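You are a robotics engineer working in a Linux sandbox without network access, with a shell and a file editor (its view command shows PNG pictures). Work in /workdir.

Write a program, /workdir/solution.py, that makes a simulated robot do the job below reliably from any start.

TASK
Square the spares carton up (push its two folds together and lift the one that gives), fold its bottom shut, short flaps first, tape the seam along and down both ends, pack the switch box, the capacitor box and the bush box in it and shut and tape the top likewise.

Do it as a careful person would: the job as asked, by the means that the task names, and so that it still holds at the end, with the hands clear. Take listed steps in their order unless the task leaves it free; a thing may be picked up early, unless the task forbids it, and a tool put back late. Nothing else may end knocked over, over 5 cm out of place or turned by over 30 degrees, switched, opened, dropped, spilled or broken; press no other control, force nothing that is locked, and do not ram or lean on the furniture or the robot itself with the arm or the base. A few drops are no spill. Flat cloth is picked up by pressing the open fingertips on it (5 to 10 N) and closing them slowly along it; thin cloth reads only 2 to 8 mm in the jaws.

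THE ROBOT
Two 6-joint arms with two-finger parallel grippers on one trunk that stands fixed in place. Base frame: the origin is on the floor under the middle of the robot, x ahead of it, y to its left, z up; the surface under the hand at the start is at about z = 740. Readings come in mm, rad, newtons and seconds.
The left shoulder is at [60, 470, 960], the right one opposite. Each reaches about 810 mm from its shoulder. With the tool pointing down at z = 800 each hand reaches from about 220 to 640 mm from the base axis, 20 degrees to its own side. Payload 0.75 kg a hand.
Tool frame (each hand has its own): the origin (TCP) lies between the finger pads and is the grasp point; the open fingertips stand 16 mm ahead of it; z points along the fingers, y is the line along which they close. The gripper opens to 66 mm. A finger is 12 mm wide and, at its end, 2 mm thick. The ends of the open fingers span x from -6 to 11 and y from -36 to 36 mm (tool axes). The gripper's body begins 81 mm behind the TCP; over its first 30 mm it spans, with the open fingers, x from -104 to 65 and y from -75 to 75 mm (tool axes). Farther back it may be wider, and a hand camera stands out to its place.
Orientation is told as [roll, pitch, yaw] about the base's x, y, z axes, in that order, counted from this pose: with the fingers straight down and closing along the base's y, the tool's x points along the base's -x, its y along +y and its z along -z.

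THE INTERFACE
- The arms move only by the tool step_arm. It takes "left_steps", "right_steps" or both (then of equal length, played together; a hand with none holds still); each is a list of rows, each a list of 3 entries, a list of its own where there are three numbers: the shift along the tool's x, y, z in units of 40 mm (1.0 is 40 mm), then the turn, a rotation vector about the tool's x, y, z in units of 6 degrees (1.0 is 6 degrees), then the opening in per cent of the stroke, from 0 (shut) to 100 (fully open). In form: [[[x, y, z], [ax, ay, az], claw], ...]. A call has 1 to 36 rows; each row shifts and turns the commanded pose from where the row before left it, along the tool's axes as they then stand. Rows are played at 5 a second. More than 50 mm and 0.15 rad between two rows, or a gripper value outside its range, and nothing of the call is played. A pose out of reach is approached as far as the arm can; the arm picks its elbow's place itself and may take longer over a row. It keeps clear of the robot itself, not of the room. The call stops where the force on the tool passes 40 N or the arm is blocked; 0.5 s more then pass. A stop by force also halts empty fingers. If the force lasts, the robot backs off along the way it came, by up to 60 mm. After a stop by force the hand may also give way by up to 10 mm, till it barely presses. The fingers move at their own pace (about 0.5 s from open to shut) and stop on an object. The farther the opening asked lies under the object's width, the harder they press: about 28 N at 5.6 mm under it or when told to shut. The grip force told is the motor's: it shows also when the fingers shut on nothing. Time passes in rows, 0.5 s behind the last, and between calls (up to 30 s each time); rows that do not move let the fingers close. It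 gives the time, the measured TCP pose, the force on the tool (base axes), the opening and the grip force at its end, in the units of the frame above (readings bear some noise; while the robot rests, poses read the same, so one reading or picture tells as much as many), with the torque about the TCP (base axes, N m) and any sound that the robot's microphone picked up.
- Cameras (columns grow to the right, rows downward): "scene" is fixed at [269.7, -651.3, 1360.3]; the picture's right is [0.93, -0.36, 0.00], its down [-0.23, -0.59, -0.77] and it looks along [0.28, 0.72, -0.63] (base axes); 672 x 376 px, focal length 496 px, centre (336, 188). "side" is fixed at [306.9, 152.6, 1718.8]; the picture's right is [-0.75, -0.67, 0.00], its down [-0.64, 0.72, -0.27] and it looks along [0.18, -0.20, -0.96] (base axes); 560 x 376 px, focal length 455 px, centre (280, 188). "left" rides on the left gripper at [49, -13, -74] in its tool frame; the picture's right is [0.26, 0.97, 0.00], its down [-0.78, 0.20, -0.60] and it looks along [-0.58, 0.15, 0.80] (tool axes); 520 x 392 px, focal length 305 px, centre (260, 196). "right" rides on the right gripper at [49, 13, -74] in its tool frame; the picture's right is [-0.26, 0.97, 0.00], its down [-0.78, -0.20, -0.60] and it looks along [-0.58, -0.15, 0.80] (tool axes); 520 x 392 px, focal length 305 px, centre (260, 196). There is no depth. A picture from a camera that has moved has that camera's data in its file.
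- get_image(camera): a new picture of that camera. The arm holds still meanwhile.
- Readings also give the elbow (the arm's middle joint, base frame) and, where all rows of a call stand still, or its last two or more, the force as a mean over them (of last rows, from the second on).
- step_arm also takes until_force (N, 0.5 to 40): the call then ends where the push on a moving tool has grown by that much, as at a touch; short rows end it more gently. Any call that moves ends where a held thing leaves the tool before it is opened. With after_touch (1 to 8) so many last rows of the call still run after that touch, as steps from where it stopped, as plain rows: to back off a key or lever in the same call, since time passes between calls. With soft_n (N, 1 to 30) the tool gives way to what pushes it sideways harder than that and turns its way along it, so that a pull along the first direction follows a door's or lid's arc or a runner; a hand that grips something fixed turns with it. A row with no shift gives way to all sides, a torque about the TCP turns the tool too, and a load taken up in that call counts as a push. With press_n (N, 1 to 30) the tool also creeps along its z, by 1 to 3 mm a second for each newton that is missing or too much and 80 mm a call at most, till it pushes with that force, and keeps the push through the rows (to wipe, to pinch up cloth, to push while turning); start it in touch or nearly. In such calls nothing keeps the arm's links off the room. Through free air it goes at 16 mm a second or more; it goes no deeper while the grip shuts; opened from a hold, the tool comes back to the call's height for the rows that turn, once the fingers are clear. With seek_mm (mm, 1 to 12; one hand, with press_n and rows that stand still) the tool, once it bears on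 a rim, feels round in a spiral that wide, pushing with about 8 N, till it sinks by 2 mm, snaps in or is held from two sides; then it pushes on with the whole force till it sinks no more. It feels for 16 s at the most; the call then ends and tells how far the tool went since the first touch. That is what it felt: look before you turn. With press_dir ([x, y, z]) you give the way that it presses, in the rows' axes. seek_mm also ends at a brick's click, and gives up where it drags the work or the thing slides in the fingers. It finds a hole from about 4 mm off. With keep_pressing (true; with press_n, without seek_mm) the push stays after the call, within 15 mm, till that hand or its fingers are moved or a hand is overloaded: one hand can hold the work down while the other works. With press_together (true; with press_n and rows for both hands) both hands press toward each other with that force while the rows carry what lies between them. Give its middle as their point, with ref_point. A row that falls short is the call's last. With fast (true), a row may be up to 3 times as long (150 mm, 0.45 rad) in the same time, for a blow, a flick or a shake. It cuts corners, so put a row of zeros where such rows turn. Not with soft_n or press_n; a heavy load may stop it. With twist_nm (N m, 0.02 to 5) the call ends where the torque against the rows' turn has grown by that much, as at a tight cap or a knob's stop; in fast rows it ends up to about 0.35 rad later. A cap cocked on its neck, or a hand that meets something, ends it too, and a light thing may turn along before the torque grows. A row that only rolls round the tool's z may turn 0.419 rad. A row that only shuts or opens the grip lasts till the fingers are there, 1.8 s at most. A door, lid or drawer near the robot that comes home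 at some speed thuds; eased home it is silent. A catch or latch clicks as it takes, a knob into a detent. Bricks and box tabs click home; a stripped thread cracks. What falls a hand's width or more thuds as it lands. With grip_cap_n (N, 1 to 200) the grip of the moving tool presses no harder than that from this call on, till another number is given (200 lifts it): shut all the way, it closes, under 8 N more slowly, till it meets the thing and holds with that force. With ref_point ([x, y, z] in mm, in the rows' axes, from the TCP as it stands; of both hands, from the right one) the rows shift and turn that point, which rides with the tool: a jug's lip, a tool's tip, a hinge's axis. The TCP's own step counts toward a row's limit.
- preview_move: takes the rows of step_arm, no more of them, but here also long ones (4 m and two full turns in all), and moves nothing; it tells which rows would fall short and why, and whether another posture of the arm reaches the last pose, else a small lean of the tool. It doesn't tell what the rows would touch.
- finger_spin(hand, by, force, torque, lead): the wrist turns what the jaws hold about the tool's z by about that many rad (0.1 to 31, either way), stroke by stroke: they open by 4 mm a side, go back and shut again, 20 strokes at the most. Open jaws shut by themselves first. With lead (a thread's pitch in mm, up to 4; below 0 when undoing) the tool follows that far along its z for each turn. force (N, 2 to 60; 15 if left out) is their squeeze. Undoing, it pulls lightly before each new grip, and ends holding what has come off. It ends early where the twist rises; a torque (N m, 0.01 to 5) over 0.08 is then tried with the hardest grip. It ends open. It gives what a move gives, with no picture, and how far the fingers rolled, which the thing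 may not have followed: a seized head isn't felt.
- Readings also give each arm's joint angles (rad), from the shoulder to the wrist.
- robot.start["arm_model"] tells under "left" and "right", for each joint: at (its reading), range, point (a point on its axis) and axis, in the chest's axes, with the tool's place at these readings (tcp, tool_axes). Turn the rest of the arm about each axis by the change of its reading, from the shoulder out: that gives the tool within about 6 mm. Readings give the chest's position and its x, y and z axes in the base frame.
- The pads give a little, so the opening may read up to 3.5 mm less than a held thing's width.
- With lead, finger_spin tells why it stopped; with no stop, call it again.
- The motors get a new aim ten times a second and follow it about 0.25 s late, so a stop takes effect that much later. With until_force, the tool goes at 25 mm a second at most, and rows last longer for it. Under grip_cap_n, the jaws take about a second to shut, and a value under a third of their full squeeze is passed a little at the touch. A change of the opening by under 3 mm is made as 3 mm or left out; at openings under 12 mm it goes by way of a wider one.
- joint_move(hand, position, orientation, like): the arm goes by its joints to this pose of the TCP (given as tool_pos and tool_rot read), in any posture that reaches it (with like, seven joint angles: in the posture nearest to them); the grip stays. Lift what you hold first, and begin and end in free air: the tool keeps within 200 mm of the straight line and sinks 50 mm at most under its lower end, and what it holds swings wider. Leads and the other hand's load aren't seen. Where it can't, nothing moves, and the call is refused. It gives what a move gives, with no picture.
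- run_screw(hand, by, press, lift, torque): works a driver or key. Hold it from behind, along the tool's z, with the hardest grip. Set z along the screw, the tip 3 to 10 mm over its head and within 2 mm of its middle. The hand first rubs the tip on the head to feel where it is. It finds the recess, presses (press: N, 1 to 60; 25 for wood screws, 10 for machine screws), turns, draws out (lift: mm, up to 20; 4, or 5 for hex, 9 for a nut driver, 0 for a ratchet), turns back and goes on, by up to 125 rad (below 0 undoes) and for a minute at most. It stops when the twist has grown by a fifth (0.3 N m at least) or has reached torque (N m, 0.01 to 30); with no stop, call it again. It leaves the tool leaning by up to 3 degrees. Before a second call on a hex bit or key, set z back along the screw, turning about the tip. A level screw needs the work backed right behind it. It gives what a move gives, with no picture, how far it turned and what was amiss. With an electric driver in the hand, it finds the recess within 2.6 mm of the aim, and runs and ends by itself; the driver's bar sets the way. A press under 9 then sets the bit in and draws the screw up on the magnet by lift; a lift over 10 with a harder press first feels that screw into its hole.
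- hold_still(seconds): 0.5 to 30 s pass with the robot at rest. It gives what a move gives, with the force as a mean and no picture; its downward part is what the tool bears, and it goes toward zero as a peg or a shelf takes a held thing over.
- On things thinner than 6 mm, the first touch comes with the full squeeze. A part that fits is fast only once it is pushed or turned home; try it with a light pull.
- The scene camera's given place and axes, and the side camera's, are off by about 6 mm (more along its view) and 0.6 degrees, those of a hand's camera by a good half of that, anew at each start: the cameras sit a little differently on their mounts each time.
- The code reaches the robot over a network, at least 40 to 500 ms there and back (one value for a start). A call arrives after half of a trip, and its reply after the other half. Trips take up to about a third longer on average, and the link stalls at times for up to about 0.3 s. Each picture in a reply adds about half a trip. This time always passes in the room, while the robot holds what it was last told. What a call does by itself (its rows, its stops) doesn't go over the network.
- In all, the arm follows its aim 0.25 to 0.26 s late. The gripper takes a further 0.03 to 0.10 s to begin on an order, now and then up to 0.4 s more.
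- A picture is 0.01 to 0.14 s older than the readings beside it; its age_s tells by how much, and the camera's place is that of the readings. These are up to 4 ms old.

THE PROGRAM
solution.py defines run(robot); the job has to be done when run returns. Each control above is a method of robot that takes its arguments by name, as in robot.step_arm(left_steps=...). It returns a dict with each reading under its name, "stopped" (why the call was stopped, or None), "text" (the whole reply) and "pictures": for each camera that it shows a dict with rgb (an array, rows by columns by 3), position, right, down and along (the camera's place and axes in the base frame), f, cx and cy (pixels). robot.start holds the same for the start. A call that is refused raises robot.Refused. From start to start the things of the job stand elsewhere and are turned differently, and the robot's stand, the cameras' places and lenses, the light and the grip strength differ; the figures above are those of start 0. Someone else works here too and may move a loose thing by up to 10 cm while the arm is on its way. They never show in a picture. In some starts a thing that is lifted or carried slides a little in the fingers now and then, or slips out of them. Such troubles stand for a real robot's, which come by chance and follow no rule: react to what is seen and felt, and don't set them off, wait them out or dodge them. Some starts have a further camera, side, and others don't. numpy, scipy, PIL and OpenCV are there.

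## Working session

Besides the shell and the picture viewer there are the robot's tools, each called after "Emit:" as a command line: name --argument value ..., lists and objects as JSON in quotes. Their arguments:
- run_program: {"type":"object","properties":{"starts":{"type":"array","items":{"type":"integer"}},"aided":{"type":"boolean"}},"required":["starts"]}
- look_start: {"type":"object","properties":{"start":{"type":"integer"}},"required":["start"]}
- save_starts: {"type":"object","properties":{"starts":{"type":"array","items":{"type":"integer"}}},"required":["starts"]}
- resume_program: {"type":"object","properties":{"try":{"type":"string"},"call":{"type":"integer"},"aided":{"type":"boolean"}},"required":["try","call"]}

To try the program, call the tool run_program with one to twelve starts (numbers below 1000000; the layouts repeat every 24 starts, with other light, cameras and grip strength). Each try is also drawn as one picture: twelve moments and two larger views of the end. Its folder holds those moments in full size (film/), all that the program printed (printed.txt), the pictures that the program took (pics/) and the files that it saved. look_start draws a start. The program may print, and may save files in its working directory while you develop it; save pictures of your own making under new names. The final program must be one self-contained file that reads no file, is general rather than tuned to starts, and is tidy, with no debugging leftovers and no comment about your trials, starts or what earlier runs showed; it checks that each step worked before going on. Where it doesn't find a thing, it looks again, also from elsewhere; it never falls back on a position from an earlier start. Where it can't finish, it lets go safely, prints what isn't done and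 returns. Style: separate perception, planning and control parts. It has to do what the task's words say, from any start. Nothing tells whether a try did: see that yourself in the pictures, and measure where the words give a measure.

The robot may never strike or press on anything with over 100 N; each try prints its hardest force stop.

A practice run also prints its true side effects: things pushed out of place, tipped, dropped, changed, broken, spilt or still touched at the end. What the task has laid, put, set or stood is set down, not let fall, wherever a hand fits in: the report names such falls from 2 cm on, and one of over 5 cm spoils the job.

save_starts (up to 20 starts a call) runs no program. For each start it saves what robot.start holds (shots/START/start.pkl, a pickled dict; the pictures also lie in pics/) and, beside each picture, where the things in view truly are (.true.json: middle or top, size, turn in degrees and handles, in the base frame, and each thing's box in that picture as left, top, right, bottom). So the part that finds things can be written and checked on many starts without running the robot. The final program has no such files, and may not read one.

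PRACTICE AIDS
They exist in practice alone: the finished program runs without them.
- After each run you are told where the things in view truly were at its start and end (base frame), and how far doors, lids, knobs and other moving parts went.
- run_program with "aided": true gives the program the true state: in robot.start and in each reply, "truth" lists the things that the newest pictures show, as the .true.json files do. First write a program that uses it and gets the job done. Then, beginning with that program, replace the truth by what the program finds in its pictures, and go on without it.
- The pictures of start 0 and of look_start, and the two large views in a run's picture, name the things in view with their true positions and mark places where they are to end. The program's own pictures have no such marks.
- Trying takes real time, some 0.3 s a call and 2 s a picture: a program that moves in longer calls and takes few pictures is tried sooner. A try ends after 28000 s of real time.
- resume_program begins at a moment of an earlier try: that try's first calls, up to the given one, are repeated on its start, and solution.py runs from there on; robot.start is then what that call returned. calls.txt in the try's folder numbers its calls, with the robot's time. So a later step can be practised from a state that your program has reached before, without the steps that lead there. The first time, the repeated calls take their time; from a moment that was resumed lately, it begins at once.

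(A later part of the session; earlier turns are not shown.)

```bash
cd /workdir; ls; ls src dev tools; wc -l src/*.py dev/*.py solution.py
```

```text
cal
dev
pics
runs
shots
solution.py
src
start0
tools
view
dev:
__pycache__
ba.py
ba2.py
ba3.py
caltest.py
clear.py
dbg.py
design.py
exp.py
flaps.py
geo.py
kin.py
layouts.py
lib.py
lib2.py
scan.py
shape.py
tape.py

src:
p1_base.py
p2_control.py
p3_views.py
p4_flat.py
p7_eyes.py

tools:
crop.py
d.sh
dry.py
fitf.py
fitk.py
last.sh
lg.sh
log.sh
montage.py
rect.py
show.sh
   63 src/p1_base.py
  346 src/p2_control.py
  143 src/p3_views.py
   51 src/p4_flat.py
   60 src/p7_eyes.py
   33 dev/ba.py
   31 dev/ba2.py
   38 dev/ba3.py
   26 dev/caltest.py
   45 dev/clear.py
  131 dev/dbg.py
   33 dev/design.py
  179 dev/exp.py
   71 dev/flaps.py
   23 dev/geo.py
   28 dev/kin.py
    5 dev/layouts.py
  177 dev/lib.py
  115 dev/lib2.py
   29 dev/scan.py
   17 dev/shape.py
   29 dev/tape.py
   39 solution.py
 1712 total
```

```bash
cd /workdir; cat solution.py; cat dev/dbg.py
```

```text
import sys; sys.path.insert(0,'/workdir/dev')
from exp import *
def blade(s,t): return axes(vec(0,-s*sin(t),-cos(t)),x=-X)
def run(robot):
    b,e=begin(robot,'061_start5',38); lb,rb=True,False
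    sweep=[(25,8),(35,0),(25,0),(15,0),(15,-15),(30,-15),(40,-15),(40,10),(40,25),(30,25),(15,25)]
    b.pic('side'); f=FlatCarton(430,-30,0) if DRY else true_flat(b); x,y=f.middle[:2]
    def two(yl,pr,F,tl,tr,zl=741,down=5):
        pl=vec(x,yl,zl); pr=vec(x,*pr); u=unit(pl-pr)*F
        return dict(left=tip(pl,blade(1,tl) if lb else own(1,tl),0 if lb else 66,-u*(1,1,0)-down*Z),right=tip(pr,blade(-1,tr) if rb else own(-1,tr),0 if rb else 66,u))
    dl=2 if lb else 5; dr=2 if rb else 5
    def angle(): return 55 if DRY else [180-b.truth[k]['now'] if k=='back wall' else b.truth[k]['now'] for k in ('left wall','right wall','back wall') if k in b.fresh][0]
    b.swing(both([two(y+200,(y-200,800),0,12,8,800,down=0),two(y+130,(y-240,820),0,45 if lb else 35,0)]))
    b.move(two(y+198,(y-200,743),0,12,8),10); b.pic('left','side')
    b.move(two(y+183+dl,(y-183-dr,743),2,12,8),4); b.move(two(y+185+dl,(y-185-dr,743),9,12,8),4,rest=2); b.pic('left','side'); yl=y+110
    def P(F,tl,tr): return two(yl+dl,(yl-360-dr,830),F,tl,tr)
    b.move(both([two(y+175+dl,(y-187-dr,815),10,15,8),P(10,*sweep[0])]),8,3); b.pic('side')
    for F,tl,tr in [(F,*sweep[0]) for F in (15,19,23)]+[(23,*t) for t in sweep[1:]]:
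        print('TRY',lb,rb,F,tl,tr); b.move(P(F,tl,tr),6,3,rest=3)
        if np.linalg.norm(b.left.tip-b.right.tip)<360 or (DRY and (tl,tr)==sweep[-1]): break
    b.pic('scene','side')
    if angle()<10: return
    def arc(a,F=3):
        l=np.interp(a,(30,100),(yl,20)); return two(l+dl,(l-220-dr-144*cos(a),731+144*sin(a)),F,np.interp(a,(40,100),(35,50 if lb else 36)),np.interp(a,(30,90),(5,-12))+20*rb,down=3)
    for A in ((45,60),(75,),(90,),(100,)) if lb else ((45,60),(75,),(85,)): b.move(both([arc(a) for a in A]),12,4)
    b.wait(3); b.pic('scene'); l=np.interp(100 if lb else 85,(30,100),(yl,20))
    b.move({'right':[tip(vec(x,l-226-144*cos(a),731+144*sin(a)),own(-1,0) if not rb else blade(-1,15)) for a in (80,60,45)]+[tip(vec(x,l-335,910),own(-1,0) if not rb else blade(-1,15))]},15)
    def top(a,Fh,Fv,up=0): return tip(vec(x,l-195-144*cos(a),747+144*sin(a)+up),own(-1,2),66,vec(0,Fh,-Fv))
    if not lb:
        b.move({'left':tip(vec(x,l+40,830),own(1,35))}); b.swing({'left':tip(vec(x,l+30,800),blade(1,50),0)}); b.move({'left':tip(vec(x,l+2,743),blade(1,50),0,-2*Z)},10)
    b.pic('side'); a0=angle()
    if a0<25: return
    b.swing({'right':top(a0,0,0,30)}); b.move({'right':top(a0,2,4)},6)
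    b.move({'right':[top(a0+8,5,6),top(80,6,8)]},8); b.move({'right':[top(90,6,10),top(100,5,13)]},8); b.move({'right':top(102,4,18)},rest=2); b.pic('scene')
    if angle()<90 and not DRY: return
    b.move({'left':[tip(vec(x,l+35,780),blade(1,50)),tip(vec(x,l+110,860),blade(1,35))]})
    b.move({'right':[top(110,3,18),top(120,2,17)]},8); b.move({'right':[top(130,1,16),top(136,1,16)]},8); b.wait(2); b.pic('scene')
    b.move({'right':[top(120,0,4),top(100,0,2),top(90,0,0),top(90,0,0,40)]},10)
    dump(b,'lying',e.look_at(vec(x,l-110,815))); b.show()
"""development wrapper: loads src/p*.py, logs, keeps the truth and the state for resuming"""
import glob,os,pickle,builtins,time
for _f in sorted(glob.glob('/workdir/src/p*.py')): exec(compile(open(_f).read(),_f,'exec'),globals())
np.set_printoptions(precision=1,suppress=True,linewidth=220)
DRY=os.getcwd().startswith('/tmp/dry')
def print(*a):
    with open('log.txt','a') as f: builtins.print(*a,file=f)
def I(v): return '['+' '.join(str(int(round(x))) for x in v)+']'
def load(run,n):
    while not os.path.exists(f:=f'/workdir/runs/{run}/st/{n}.pkl'): n-=1
    d=pickle.load(open(f,'rb'))
    while 'left_tool_pos' not in d['r']:
        n-=1
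        if os.path.exists(f:=f'/workdir/runs/{run}/st/{n}.pkl'): d['r']={**pickle.load(open(f,'rb'))['r'],**d['r']}
    return d
_Control=Control
class Control(_Control):
    def __init__(s,robot,run=None,n=0):
        s.truth={}; s.n=n; s.fresh=set(); s.quiet=False; s.keep={}
        if run:
            d=load(run,n); s.truth=d['truth']; s.robot=robot; s.cameras=['scene','side','left','right']; s.keep=d.get('keep',{})
            s.hands={h:Hand(h,sg,d['r']) for h,sg in SIDES}; s.left,s.right=s.hands['left'],s.hands['right']; s.r=d['r']
            for h,hand in s.hands.items():
                if 'hands' in d: hand.__dict__.update(d['hands'][h]); hand.arm.offsets=d['hands'][h].get('offsets',np.zeros(6))
                else: hand.aim=d['cmd'][h]; hand.gap=d['claw'][h]*0.66
            s.note(d['r'])
        else:
            super().__init__(robot); s.note(robot.start)
        s.obstacles=s.blocks
    def blocks(s):
        B=[block_between((245,-900,700),(1000,900,740)),block_between((-400,-900,700),(160,900,835)),block_between((615,-250,700),(900,160,1005)),block_between((320,190,700),(610,370,780))]
        K=s.keep
        if 'home' in K and not K.get('held'): o,G=K['home']; B.append(Block(o+G@vec(-141,50.5,0),G,vec(154,63,29)))
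        x=K.get('fake') or box(s)
        if x and not K.get('flat'):
            import clear; fl={n:t['now'] for n,t in s.truth.items() if 'flap' in n}; fl.update(K.get('flaps',{}))
            for n,o,A,lo,hi in clear.panels(*x,fl): B.append(Block(o+A@(vec(*lo)+hi)/2,A,(vec(*hi)-lo)/2))
        return B
    def note(s,r):
        if 'left_tool_pos' in r: s.r={k:v for k,v in r.items() if k!='pictures'}
        if r.get('truth') is not None:
            s.fresh=set()
            for t in r['truth']:
                k=t['name'].replace('spares carton ',''); t=dict(t); s.truth[k]=t; s.fresh.add(k)
                if 'gauge' in s.keep:
                    A,d,a=s.keep['gauge']
                    for f in ('centre','pivot','top'):
                        if f in t: t[f]=A@t[f]+d
                    if 'handles' in t: t['handles']=[A@x+d for x in t['handles']]
                    if 'yaw' in t: t['yaw']+=a
        s.save()
    def save(s):
        os.makedirs('st',exist_ok=True)
        pickle.dump(dict(truth=s.truth,r=s.r,keep=s.keep,hands={h:{k:v for k,v in x.__dict__.items() if k!='arm'}|{'offsets':x.arm.offsets} for h,x in s.hands.items()}),open(f'st/{s.n}.pkl','wb'))
    def call(s,control,**k):
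        r=super().call(control,**k); s.n+=1; s.note(r)
        if m:=re.search(r'[^\n]*(out of reach|fell short|falls short)[^\n]*',r.get('text','')): print('   SHORT',m.group(0))
        if r.get('stopped'): print('   STOPPED',r['stopped'])
        if m:=re.search(r'[^\n]*(sound|heard)[^\n]*',r.get('text','')): print('   SOUND',m.group(0))
        return r
    def move(s,paths,*a,**k):
        s.wanted={h:g[-1] for h,g in as_paths(paths).items()}; return super().move(paths,*a,**k)
    def swing(s,paths,*a,**k):
        s.wanted={h:g[0] for h,g in as_paths(paths).items()}; s.right.load=[]
        if s.keep.get('held'): s.right.load=[(*(s.keep['TG'].T@(vec(*c)-s.keep['tg'])),r) for c,r in (((-105,60,0),60),((-20,10,0),38),((-60,15,0),35),((-280,33,0),24),((-235,33,0),24))]
        return super().swing(paths,**k)
    def play(s,plan,rest,**k):
        for h,st in plan.items():
            arm=s.hands[h].arm; p,R=arm.pose(st[-1][0]); w=s.wanted[h]; room=min(arm.room(x[0]) for x in st)
            if np.linalg.norm(p-w.p)>2 or angle_between(R,w.R)>2.5 or room<0.04: print('   UNREACH',s.n+1,h,I(w.p),I(p-w.p),round(angle_between(R,w.R),1),'room',round(room,2),st[-1][0])
        r=super().play(plan,rest,**k); s.save(); s.show(plan); return r
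    def show(s,hs=()):
        t=f"#{s.n} {s.r['t']:.0f}s"
        for h in hs:
            x=s.hands[h]; t+=f" |{h[0]} {I(x.p)} e{I(x.p-s.wanted[h].p)} F{I(x.force)}"+(f" o{x.opening:.0f}" if x.gap<1.5<x.opening else '')
        T=s.truth; f=lambda e:' '.join(f"{T[k]['now']:.0f}" if (k:=f'{w} {e} flap') in s.fresh else '-' for w in ('front','back','left','right'))
        w=[180-T[k]['now'] if k=='back wall' else T[k]['now'] for k in ('left wall','right wall','back wall') if k in s.fresh]
        b=box(s)
        if b: c,C=b; t+=f" || {I(c)} y{np.degrees(np.arctan2(-C[0,0],C[1,0])):.0f} w{I(C[:,2]*100)}"
        print(t,f"a{w[0] if w else -1:.0f} B[{f('bottom')}] T[{f('top')}]")
    def pic(s,*cams):
        for c in cams: p=s.picture(c)
        return p
def box(b):
    """centre of the wall box and its axes: to the left wall, to the back wall, to the top"""
    T=b.truth; pts={'spares carton':(0,-73.5,0)}
    for e,s in (('top',1),('bottom',-1)):
        pts[f'front {e} flap']=(0,-73.5,48*s); pts[f'back {e} flap']=(0,73.5,48*s); pts[f'left {e} flap']=(108.5,0,44*s); pts[f'right {e} flap']=(-108.5,0,44*s)
    pts.update({'left wall':(108.5,0,0),'right wall':(-108.5,0,0),'back wall':(0,73.5,0)})
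    ks=[k for k in pts if k in b.fresh]
    if len(ks)<3: return None
    P=np.array([pts[k] for k in ks],float); Q=np.array([T[k]['pivot' if 'flap' in k else 'centre'] for k in ks])
    if np.linalg.matrix_rank(P-P.mean(0),1)<2: return None
    R=Rotation.align_vectors(Q-Q.mean(0),P-P.mean(0))[0].as_matrix()
    return Q.mean(0)-R@P.mean(0),R
def true_gun(b,G0):
    if 'red tape gun' not in b.fresh: return None
    t=b.truth['red tape gun']; c=np.array(t['centre']); d=np.array(t['handles'][0])-c
    def f(v):
        G=from_rotvec(v)@G0
        return np.r_[G@vec(-93,-17,0.3)-d,1.5*(np.degrees(np.arccos(np.clip(G[2,2],-1,1)))-t['tilt'])*(t['tilt']>5),3*v]
    G=from_rotvec(least_squares(f,np.zeros(3)+1e-3).x)@G0
    return c+G@vec(141,-50.5,0),G

class Cal:
    def __init__(s,E): s.E=E
    def errors(s,n): return s.E[n]
def true_flat(b):
    t=b.truth['spares carton']; c=vec(*t['centre'])+turn(Z,t['yaw'])@vec(75,0,0); return FlatCarton(c[0],c[1],t['yaw']+90)
def begin(robot,run=None,n=0):
    b=Control(robot,run,n)
    if run:
        e=Eyes(b,b.keep['fixed']); e.calibration=Cal(b.keep['cal']); return b,e
    b.keep['flat']=True; b.keep['check']=False; b.keep['fixed']={k:dict(position=v['position']) for k,v in robot.start['pictures'].items()}; e=Eyes(b,b.keep['fixed'])
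    if DRY:
        e.view=lambda c:b.picture(c)
        for j in e.SURVEY: b.swing({n:Goal(*h.arm.pose(vec(*j)),66) for n,h in b.hands.items()},rest=3); b.pic('left','right')
        e.look_at(vec(430,-40,740)); return b,e
    t0=time.time(); V,miss=e.survey(); f=FlatCarton.find(V); b.pic('side'); t=true_flat(b); a=f.yaw-t.yaw; A=turn(Z,a)
    b.keep['cal']={n:e.calibration.errors(n) for n in e.calibration.slices}; b.keep['gauge']=(A,f.middle-A@t.middle,a); b.pic('side')
    print('CAL miss',round(miss,2),'pairs',len(e.calibration.pairs),'like',round(f.likeness,2),'gauge',f.middle-t.middle,round(a,1),'single',[(v.camera,I((g:=FlatCarton.find([v])).middle[:2]-f.middle[:2]),round(g.likeness,2)) for v in V[-4:]])
    for n,x in b.keep['cal'].items(): print('   ',n,I(x*np.r_[1,1,1,[1000]*9][:len(x)]))
    dump(b,'survey',V); return b,e
def dump(b,label,V):
    if DRY: return
    os.makedirs('obs',exist_ok=True)
    pickle.dump(dict(views=[{k:x for k,x in v.__dict__.items() if k not in('arm','robot')}|{'side':v.arm and -v.arm.sense} for v in V],truth={k:b.truth[k] for k in b.fresh},alltruth=b.truth,keep=b.keep,hands={n:(h.p,h.R,h.opening) for n,h in b.hands.items()}),open(f'obs/{b.n:03d}_{label}.pkl','wb'))
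def undump(f):
    d=pickle.load(open(f,'rb')); V=[]
    for x in d['views']: v=View.__new__(View); v.__dict__.update(x); v.arm=x['side'] and Arm(x['side']); V.append(v)
    d['views']=V; return d
```

```bash
cd /workdir; cat src/p1_base.py src/p2_control.py
```

```text
import re
from collections import namedtuple
from functools import cached_property

import cv2
import numpy as np
from scipy import ndimage
from scipy.optimize import least_squares
from scipy.spatial.transform import Rotation

# ---------------------------------------------------------------------------
# Geometry. Millimetres, degrees (joints in radians) and newtons; base frame.
# ---------------------------------------------------------------------------

X, Y, Z = np.eye(3)
SIDES = (("left", 1), ("right", -1))


class Trouble(Exception):
    """A step cannot be carried through."""


def vec(*values):
    return np.array(values, float)


def unit(v):
    return v / np.linalg.norm(v)


def sin(degrees):
    return np.sin(np.radians(degrees))


def cos(degrees):
    return np.cos(np.radians(degrees))


def wrap(degrees, period=360):
    return (degrees + period / 2) % period - period / 2


def from_rotvec(v):
    return Rotation.from_rotvec(v).as_matrix()


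def rotvec(R):
    return Rotation.from_matrix(R).as_rotvec()


def turn(axis, degrees):
    return from_rotvec(unit(axis) * np.radians(degrees))


def angle_between(R1, R2):
    return np.degrees(np.linalg.norm(rotvec(R1.T @ R2)))


def axes(z, x=None, y=None):
    """Axes (as columns) with the given z, and x or y as near as can be to the given one."""
    z = unit(z)
    x = np.cross(y, z) if x is None else x - z * (z @ x)
    return np.column_stack([unit(x), np.cross(z, unit(x)), z])


# ---------------------------------------------------------------------------
# Control: arm model and motion of the two hands.
# ---------------------------------------------------------------------------

Goal = namedtuple("Goal", "p R gap push", defaults=(None, np.zeros(3)))
Goal.__doc__ = "A TCP pose, the opening in mm (None keeps it) and the force the hand exerts there."

FINGERTIP = vec(0, 0, 16)
FULL_GAP = 66.0
CAMERA_PLACE, CAMERA_AIM = vec(49, -13, -74), vec(-0.44, 0.10, 0.89)
WAY_SHARES = np.linspace(0, 1, 21)

Block = namedtuple("Block", "centre axes half")


def at_tip(p, R, gap=None, push=np.zeros(3)):
    return Goal(p - R @ FINGERTIP, R, gap, push)


def leaning(side, lean):
    """Fingers down and side by side along x, the hand leaning to its own side with its camera outward."""
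    return axes(vec(0, -side * sin(lean), -cos(lean)), x=side * Y)


def block_between(low, high):
    return Block((vec(*low) + high) / 2, np.eye(3), (vec(*high) - low) / 2)


def distance_to(block, points):
    outside = np.abs((points - block.centre) @ block.axes) - block.half
    return np.linalg.norm(np.maximum(outside, 0), axis=-1) + np.minimum(outside.max(axis=-1), 0)


class Arm:
    """Kinematics of one arm, and how far its soft joints give."""

    LIMITS = np.array([[-3.054, 3.054], [-1.815, 1.222], [0.035, 3.107],
                       [-3.054, 3.054], [-1.833, 2.199], [-3.054, 3.054]])
    UPPER, FORE, HAND = vec(59.55, 0, 300), 300.0, 199.7
    STIFFNESS = vec(85, 254, 259, 51, 330, 50)
    FRICTION = vec(4.0, 10.5, 7.0, 3.0, 2.0, 4.0) / 1000
    SAG = vec(0, 2.7, -1.0, 0, 2.0, 0) / 1000

    def __init__(self, side):
        self.shoulder = vec(60, 470 * side, 960)
        self.sense = -side
        self.offsets = np.zeros(6)

    def chain(self, q):
        """TCP position, tool axes, and a point and the direction of each joint's axis."""
        def about_z(a):
            c, s = np.cos(a), self.sense * np.sin(a)
            return np.array([[c, -s, 0], [s, c, 0], [0, 0, 1]])

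        def about_y(a):
            c, s = np.cos(a), np.sin(a)
            return np.array([[c, 0, s], [0, 1, 0], [-s, 0, c]])

        base = about_z(q[0])
        fore = base @ about_y(q[1] + q[2])
        rolled = fore @ about_z(q[3])
        tool = rolled @ about_y(q[4]) @ about_z(q[5])
        elbow = self.shoulder + base @ about_y(q[1]) @ self.UPPER
        wrist = elbow + self.FORE * fore[:, 2]
        points = np.array([self.shoulder, self.shoulder, elbow, wrist, wrist, wrist])
        directions = np.array([self.sense * Z, base[:, 1], base[:, 1], self.sense * fore[:, 2],
                               rolled[:, 1], self.sense * tool[:, 2]])
        return wrist + self.HAND * tool[:, 2], tool, points, directions

    def pose(self, q):
        return self.chain(q)[:2]

    def postures(self, p, R):
        """Both wrist postures for a pose."""
        w = p - self.HAND * R[:, 2] - self.shoulder
        upper, offset = np.linalg.norm(self.UPPER), np.arctan2(self.UPPER[0], self.UPPER[2])
        bend = np.arccos(np.clip((w @ w - upper ** 2 - self.FORE ** 2) / (2 * upper * self.FORE), -1, 1))
        lift = (np.arctan2(np.hypot(w[0], w[1]), w[2]) - offset
                - np.arctan2(self.FORE * np.sin(bend), upper + self.FORE * np.cos(bend)))
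        q = vec(self.sense * np.arctan2(w[1], w[0]), lift, bend + offset, 0, 0, 0)
        M = self.pose(q)[1].T @ R
        return [np.r_[q[:3], self.sense * np.arctan2(k * M[1, 2], k * M[0, 2]),
                      k * np.arccos(np.clip(M[2, 2], -1, 1)),
                      self.sense * np.arctan2(k * M[2, 1], -k * M[2, 0])] for k in (1, -1)]

    def follow(self, start, p, R):
        """Joint angles near `start` for a pose; damped, so a straight wrist is passed smoothly."""
        q, damping = start, 100.0
        for _ in range(4):
            at, tool, points, directions = self.chain(q)
            J = np.vstack([np.cross(directions, at - points).T, 100 * directions.T])
            error = np.r_[p - at, 100 * rotvec(R @ tool.T)]
            step = np.linalg.solve(J.T @ J + damping * np.eye(6), J.T @ error - damping * (q - start))
            low, high = self.LIMITS.T + self.offsets
            q = np.clip(q + step * min(1, 0.4 / (np.abs(step).max() + 1e-9)), low + 0.03, high - 0.03)
            q[2] = max(q[2], 0.4)
        return q

    def way(self, start, end, bulge):
        """Joint angles from start to end: the wrist turns evenly, the TCP goes straight or along a bow."""
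        first, last = self.pose(start)[0], self.pose(end)[0]
        way = []
        for k in WAY_SHARES:
            even = start + (end - start) * k
            q, aim = even.copy(), first + (last - first) * k + bulge * (4 * k * (1 - k)) ** 0.7
            for _ in range(4):
                at, _, points, directions = self.chain(q)
                J = np.cross(directions, at - points)[:3].T
                step = np.linalg.solve(J.T @ J + 900 * np.eye(3), J.T @ (aim - at) - 900 * (q - even)[:3])
                q[:3] = np.clip(q[:3] + np.clip(step, -0.4, 0.4), (-3, -1.75, 0.45), (3, 1.17, 3))
            way.append(q)
        return np.array(way)

    def room(self, q):
        """Distance in radians from the joint limits and from the stretched elbow."""
        low, high = self.LIMITS.T + self.offsets
        return min((q - low).min(), (high - q).min(), q[2] - 0.4)

    def as_read(self, q):
        """The pose that the robot takes these true joint angles for."""
        return self.pose(q - self.offsets)

    def give(self, q, push):
        """By how much the joints yield to gravity and to a push exerted at the TCP."""
        p, tool, points, directions = self.chain(q)
        torque = -np.cross(directions, p - points) @ push
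        for weight, where, joints in ((3.87, p - 100 * tool[:, 2], 6), (2.7, points[3], 3), (7.5, points[2], 2)):
            torque[:joints] -= weight * np.cross(directions, where - points)[:joints, 2]
        return torque / 1000 / self.STIFFNESS + self.SAG


class Hand:
    """What one hand was last told, and where it truly is by its last reading."""

    def __init__(self, name, side, reading):
        self.name, self.side, self.arm = name, side, Arm(side)
        self.read(reading)
        self.q, self.push, self.drag = self.joints, np.zeros(3), np.zeros(6)
        self.gap, self.load, self.adrift = FULL_GAP, [], False
        self.aim = (self.arm.pose(self.q - self.arm.give(self.q, self.push))[0], np.diag([-1.0, 1, -1]))

    def read(self, reading):
        def value(key):
            return np.array(reading[f"{self.name}_{key}"], float)

        self.read_joints = value("joint angles")[[0, 1, 3, 4, 5, 6]]
        self.joints = self.read_joints + self.arm.offsets
        self.p, self.R = self.arm.pose(self.joints)
        self.force, self.opening = value("contact_force"), float(value("opening"))

    def calibrate(self, offsets):
        self.q = self.q + offsets - self.arm.offsets
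        self.arm.offsets = offsets

    def halt(self):
        """After a stop the robot takes its pose of that moment, which isn't told, as its command."""
        self.q, self.push, self.drag = self.joints, -self.force, np.zeros(6)
        self.aim, self.adrift = self.arm.as_read(self.q - self.arm.give(self.q, self.push)), True

    def realign(self):
        """At rest in free air, what is left between goal and reading is the error of the assumed command."""
        p, R = self.arm.pose(self.q)
        self.aim, self.adrift = (self.aim[0] + self.p - p, self.R @ R.T @ self.aim[1]), False

    @property
    def goal(self):
        return Goal(*self.arm.pose(self.q), self.gap, self.push)

    @property
    def tip(self):
        return self.p + self.R @ FINGERTIP

    def balls(self, q):
        """Centres and radii of balls that cover the arm, the hand and what it carries."""
        p, R, points, _ = self.arm.chain(q)
        fingers = [(0, s * (self.gap / 2 + 0.6 * r), z, r) for s in (1, -1) for z, r in ((8, 8), (-20, 14), (-55, 22))]
        body = [(0, y, -96, 26) for y in (-55, -18, 18, 55)] + [
            (-85, 0, -111, 38), (-40, 0, -130, 26), (50, -13 * self.side, -82, 22),
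            (0, 0, -130, 45), (0, 0, -175, 38), (0, 0, -215, 38)]
        local = np.array(fingers + body + self.load)
        links = np.vstack([np.linspace(points[3], points[2], 6), np.linspace(points[2], points[1], 5)[1:3]])
        return np.vstack([p + local[:, :3] @ R.T, links]), np.r_[local[:, 3], np.full(8, 36)]

    def row(self, q, gap, push):
        """The row that brings the arm to q, leading it by its sag and friction."""
        self.drag = np.clip(self.drag + (q - self.q) / 0.006, -1, 1)
        p, R = self.arm.as_read(q - self.arm.give(q, push) + self.drag * self.arm.FRICTION)
        shift, spin = self.aim[1].T @ (p - self.aim[0]), rotvec(self.aim[1].T @ R)
        shift *= min(1, 49 / (np.linalg.norm(shift) + 1e-9))
        spin *= min(1, 0.148 / (np.linalg.norm(spin) + 1e-9))
        self.aim = (self.aim[0] + self.aim[1] @ shift, self.aim[1] @ from_rotvec(spin))
        self.q, self.gap, self.push = q, gap, push
        return [(shift / 40).tolist(), (np.degrees(spin) / 6).tolist(), float(np.clip(100 * gap / FULL_GAP, 0, 100))]


def blend(a, b, k):
    return Goal(a.p + (b.p - a.p) * k, a.R @ from_rotvec(rotvec(a.R.T @ b.R) * k),
                a.gap if b.gap is None else b.gap, a.push + (b.push - a.push) * k)


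def rows_between(a, b, step, spin):
    return max(np.linalg.norm(b.p - a.p) / step, angle_between(a.R, b.R) / spin,
               np.linalg.norm(b.push - a.push) / 5, 1)


def as_paths(paths):
    """Lists of goals of one length, by hand; a shorter one waits at its end."""
    paths = {name: goals if isinstance(goals, list) else [goals] for name, goals in paths.items()}
    length = max(len(goals) for goals in paths.values())
    return {name: goals + goals[-1:] * (length - len(goals)) for name, goals in paths.items()}


class Control:
    """Moves the hands along paths of goals and takes pictures."""

    def __init__(self, robot):
        self.robot, self.obstacles = robot, list
        self.hands = {name: Hand(name, side, robot.start) for name, side in SIDES}
        self.left, self.right = self.hands["left"], self.hands["right"]
        self.cameras = list(robot.start["pictures"])

    def call(self, control, **arguments):
        reply = getattr(self.robot, control)(**arguments)
        if "left_tool_pos" in reply:
            for hand in self.hands.values():
                hand.read(reply)
        return reply

    def picture(self, camera):
        return self.call("get_image", camera=camera)["pictures"][camera]

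    def wait(self, seconds):
        self.call("hold_still", seconds=seconds)

    def move(self, paths, step=25, spin=6, rest=1, **options):
        """Straight lines through the goals, at most `step` mm and `spin` degrees a row."""
        paths = as_paths(paths)
        last = {name: self.hands[name].goal for name in paths}
        plan = {name: [(self.hands[name].q,)] for name in paths}
        for goals in zip(*paths.values()):
            count = int(np.ceil(max(rows_between(last[name], goal, step, spin)
                                    for name, goal in zip(paths, goals)) - 0.01))
            for name, goal in zip(paths, goals):
                for i in range(1, count + 1):
                    g = blend(last[name], goal, i / count)
                    plan[name].append((self.hands[name].arm.follow(plan[name][-1][0], g.p, g.R), g.gap, g.push))
                last[name] = g
        return self.play({name: states[1:] for name, states in plan.items()}, rest, **options)

    def swing(self, paths, step=40, spin=7.5, rest=1):
        """Through free air to the first goal of each path, in the posture that suits the whole path."""
        paths = as_paths(paths)
        ways = self.clearest({name: self.posture(self.hands[name], goals) for name, goals in paths.items()})
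        effort = np.zeros(len(WAY_SHARES) - 1)
        for name, way in ways.items():
            poses = [Goal(*self.hands[name].arm.pose(q)) for q in way]
            effort = np.max([effort, np.abs(np.diff(way, axis=0)).max(axis=1) / 0.2,
                             [np.linalg.norm(b.p - a.p) / step for a, b in zip(poses, poses[1:])],
                             [angle_between(a.R, b.R) / spin for a, b in zip(poses, poses[1:])]], axis=0)
        spent = np.r_[0, np.cumsum(effort + 1e-6)]
        marks = np.linspace(0, spent[-1], int(np.ceil(spent[-1])) + 1)[1:]
        plan = {}
        for name, way in ways.items():
            goal = paths[name][0]
            gap = self.hands[name].gap if goal.gap is None else goal.gap
            states = np.transpose([np.interp(marks, spent, joint) for joint in way.T])
            plan[name] = [(q, gap, goal.push) for q in states]
        stop = self.play(plan, rest)
        for name in plan:
            if self.hands[name].adrift and not stop:
                self.hands[name].realign()
        return stop

    def clearest(self, ends):
        """Of several bows to the given joint angles, those that keep best clear of things and of each other."""
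        def want(clearance, margin):
            ramp = np.minimum(clearance[0] + 120 * WAY_SHARES, clearance[-1] + 120 * WAY_SHARES[::-1])
            return (np.maximum(np.minimum(ramp, margin) - clearance, 0) ** 2).sum()

        def option(hand, bulge):
            way = hand.arm.way(hand.q, ends[hand.name], bulge) if hand.name in ends else [hand.q] * len(WAY_SHARES)
            balls = [hand.balls(q) for q in way]
            centres, radii = np.array([b[0] for b in balls]), balls[0][1]
            cost = sum(want((distance_to(block, centres) - radii).min(axis=1), 25) for block in self.obstacles())
            return cost + 0.2 * np.linalg.norm(bulge), way, centres, radii

        def joint_cost(pair):
            (cost_a, _, a, radii_a), (cost_b, _, b, radii_b) = pair
            apart = np.linalg.norm(a[:, :, None] - b[:, None], axis=3) - radii_a[:, None] - radii_b
            return cost_a + cost_b + want(apart.min(axis=(1, 2)), 30)

        options = {name: [] for name in self.hands}
        for bulges in ([(0, 0, 0)], [(0, 0, 60), (0, 0, 120), (0, 70, 50)],
                       [(-70, 0, 100), (0, 0, 180), (-50, 90, 130), (0, 150, 60), (70, 0, 100), (-50, -70, 130)]):
            for name, hand in self.hands.items():
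                if name in ends or not options[name]:
                    options[name] += [option(hand, vec(x, hand.side * y, z)) for x, y, z in bulges]
            best = min(((a, b) for a in options["left"] for b in options["right"]), key=joint_cost)
            if joint_cost(best) < 60:
                break
        return {name: chosen[1] for name, chosen in zip(self.hands, best) if name in ends}

    @staticmethod
    def posture(hand, goals):
        def merit(start):
            q, room = start, min(hand.arm.room(start), 0.2)
            for a, b in zip(goals, goals[1:]):
                count = int(rows_between(a, b, 40, 8)) + 1
                for i in range(1, count + 1):
                    goal = blend(a, b, i / count)
                    q = hand.arm.follow(q, goal.p, goal.R)
                    room = min(room, hand.arm.room(q) - 0.02 * angle_between(hand.arm.pose(q)[1], goal.R))
            return room - 0.01 * np.abs(start - hand.q).sum()

        return max(hand.arm.postures(*goals[0][:2]), key=merit)

    def play(self, plan, rest, **options):
        """Sends joint states as rows; returns why the robot stopped, or None."""
        plan = {name: states + states[-1:] * rest for name, states in plan.items()}
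        done, total, shortfalls = 0, len(next(iter(plan.values()))), 0
        while done < total:
            steps, told = {}, {}
            for name, states in plan.items():
                hand = self.hands[name]
                steps[name + "_steps"], told[name] = [], []
                for state in states[done:done + 36]:
                    steps[name + "_steps"].append(hand.row(*state))
                    told[name].append((hand.aim, hand.q, hand.push))
            reply = self.call("step_arm", **steps, **options)
            if reply["stopped"]:
                for name in plan:
                    self.hands[name].halt()
                return reply["stopped"]
            short = re.search(r"out of reach[^\n]*?row (\d+)", reply["text"])
            played = int(short.group(1)) if short else 36
            if short:
                shortfalls += 1
                for name in plan:
                    hand = self.hands[name]
                    hand.aim, hand.q, hand.push = told[name][played - 1]
                if shortfalls > 5:
                    raise Trouble("a pose is out of the arm's reach")
            done += played
        return None
```

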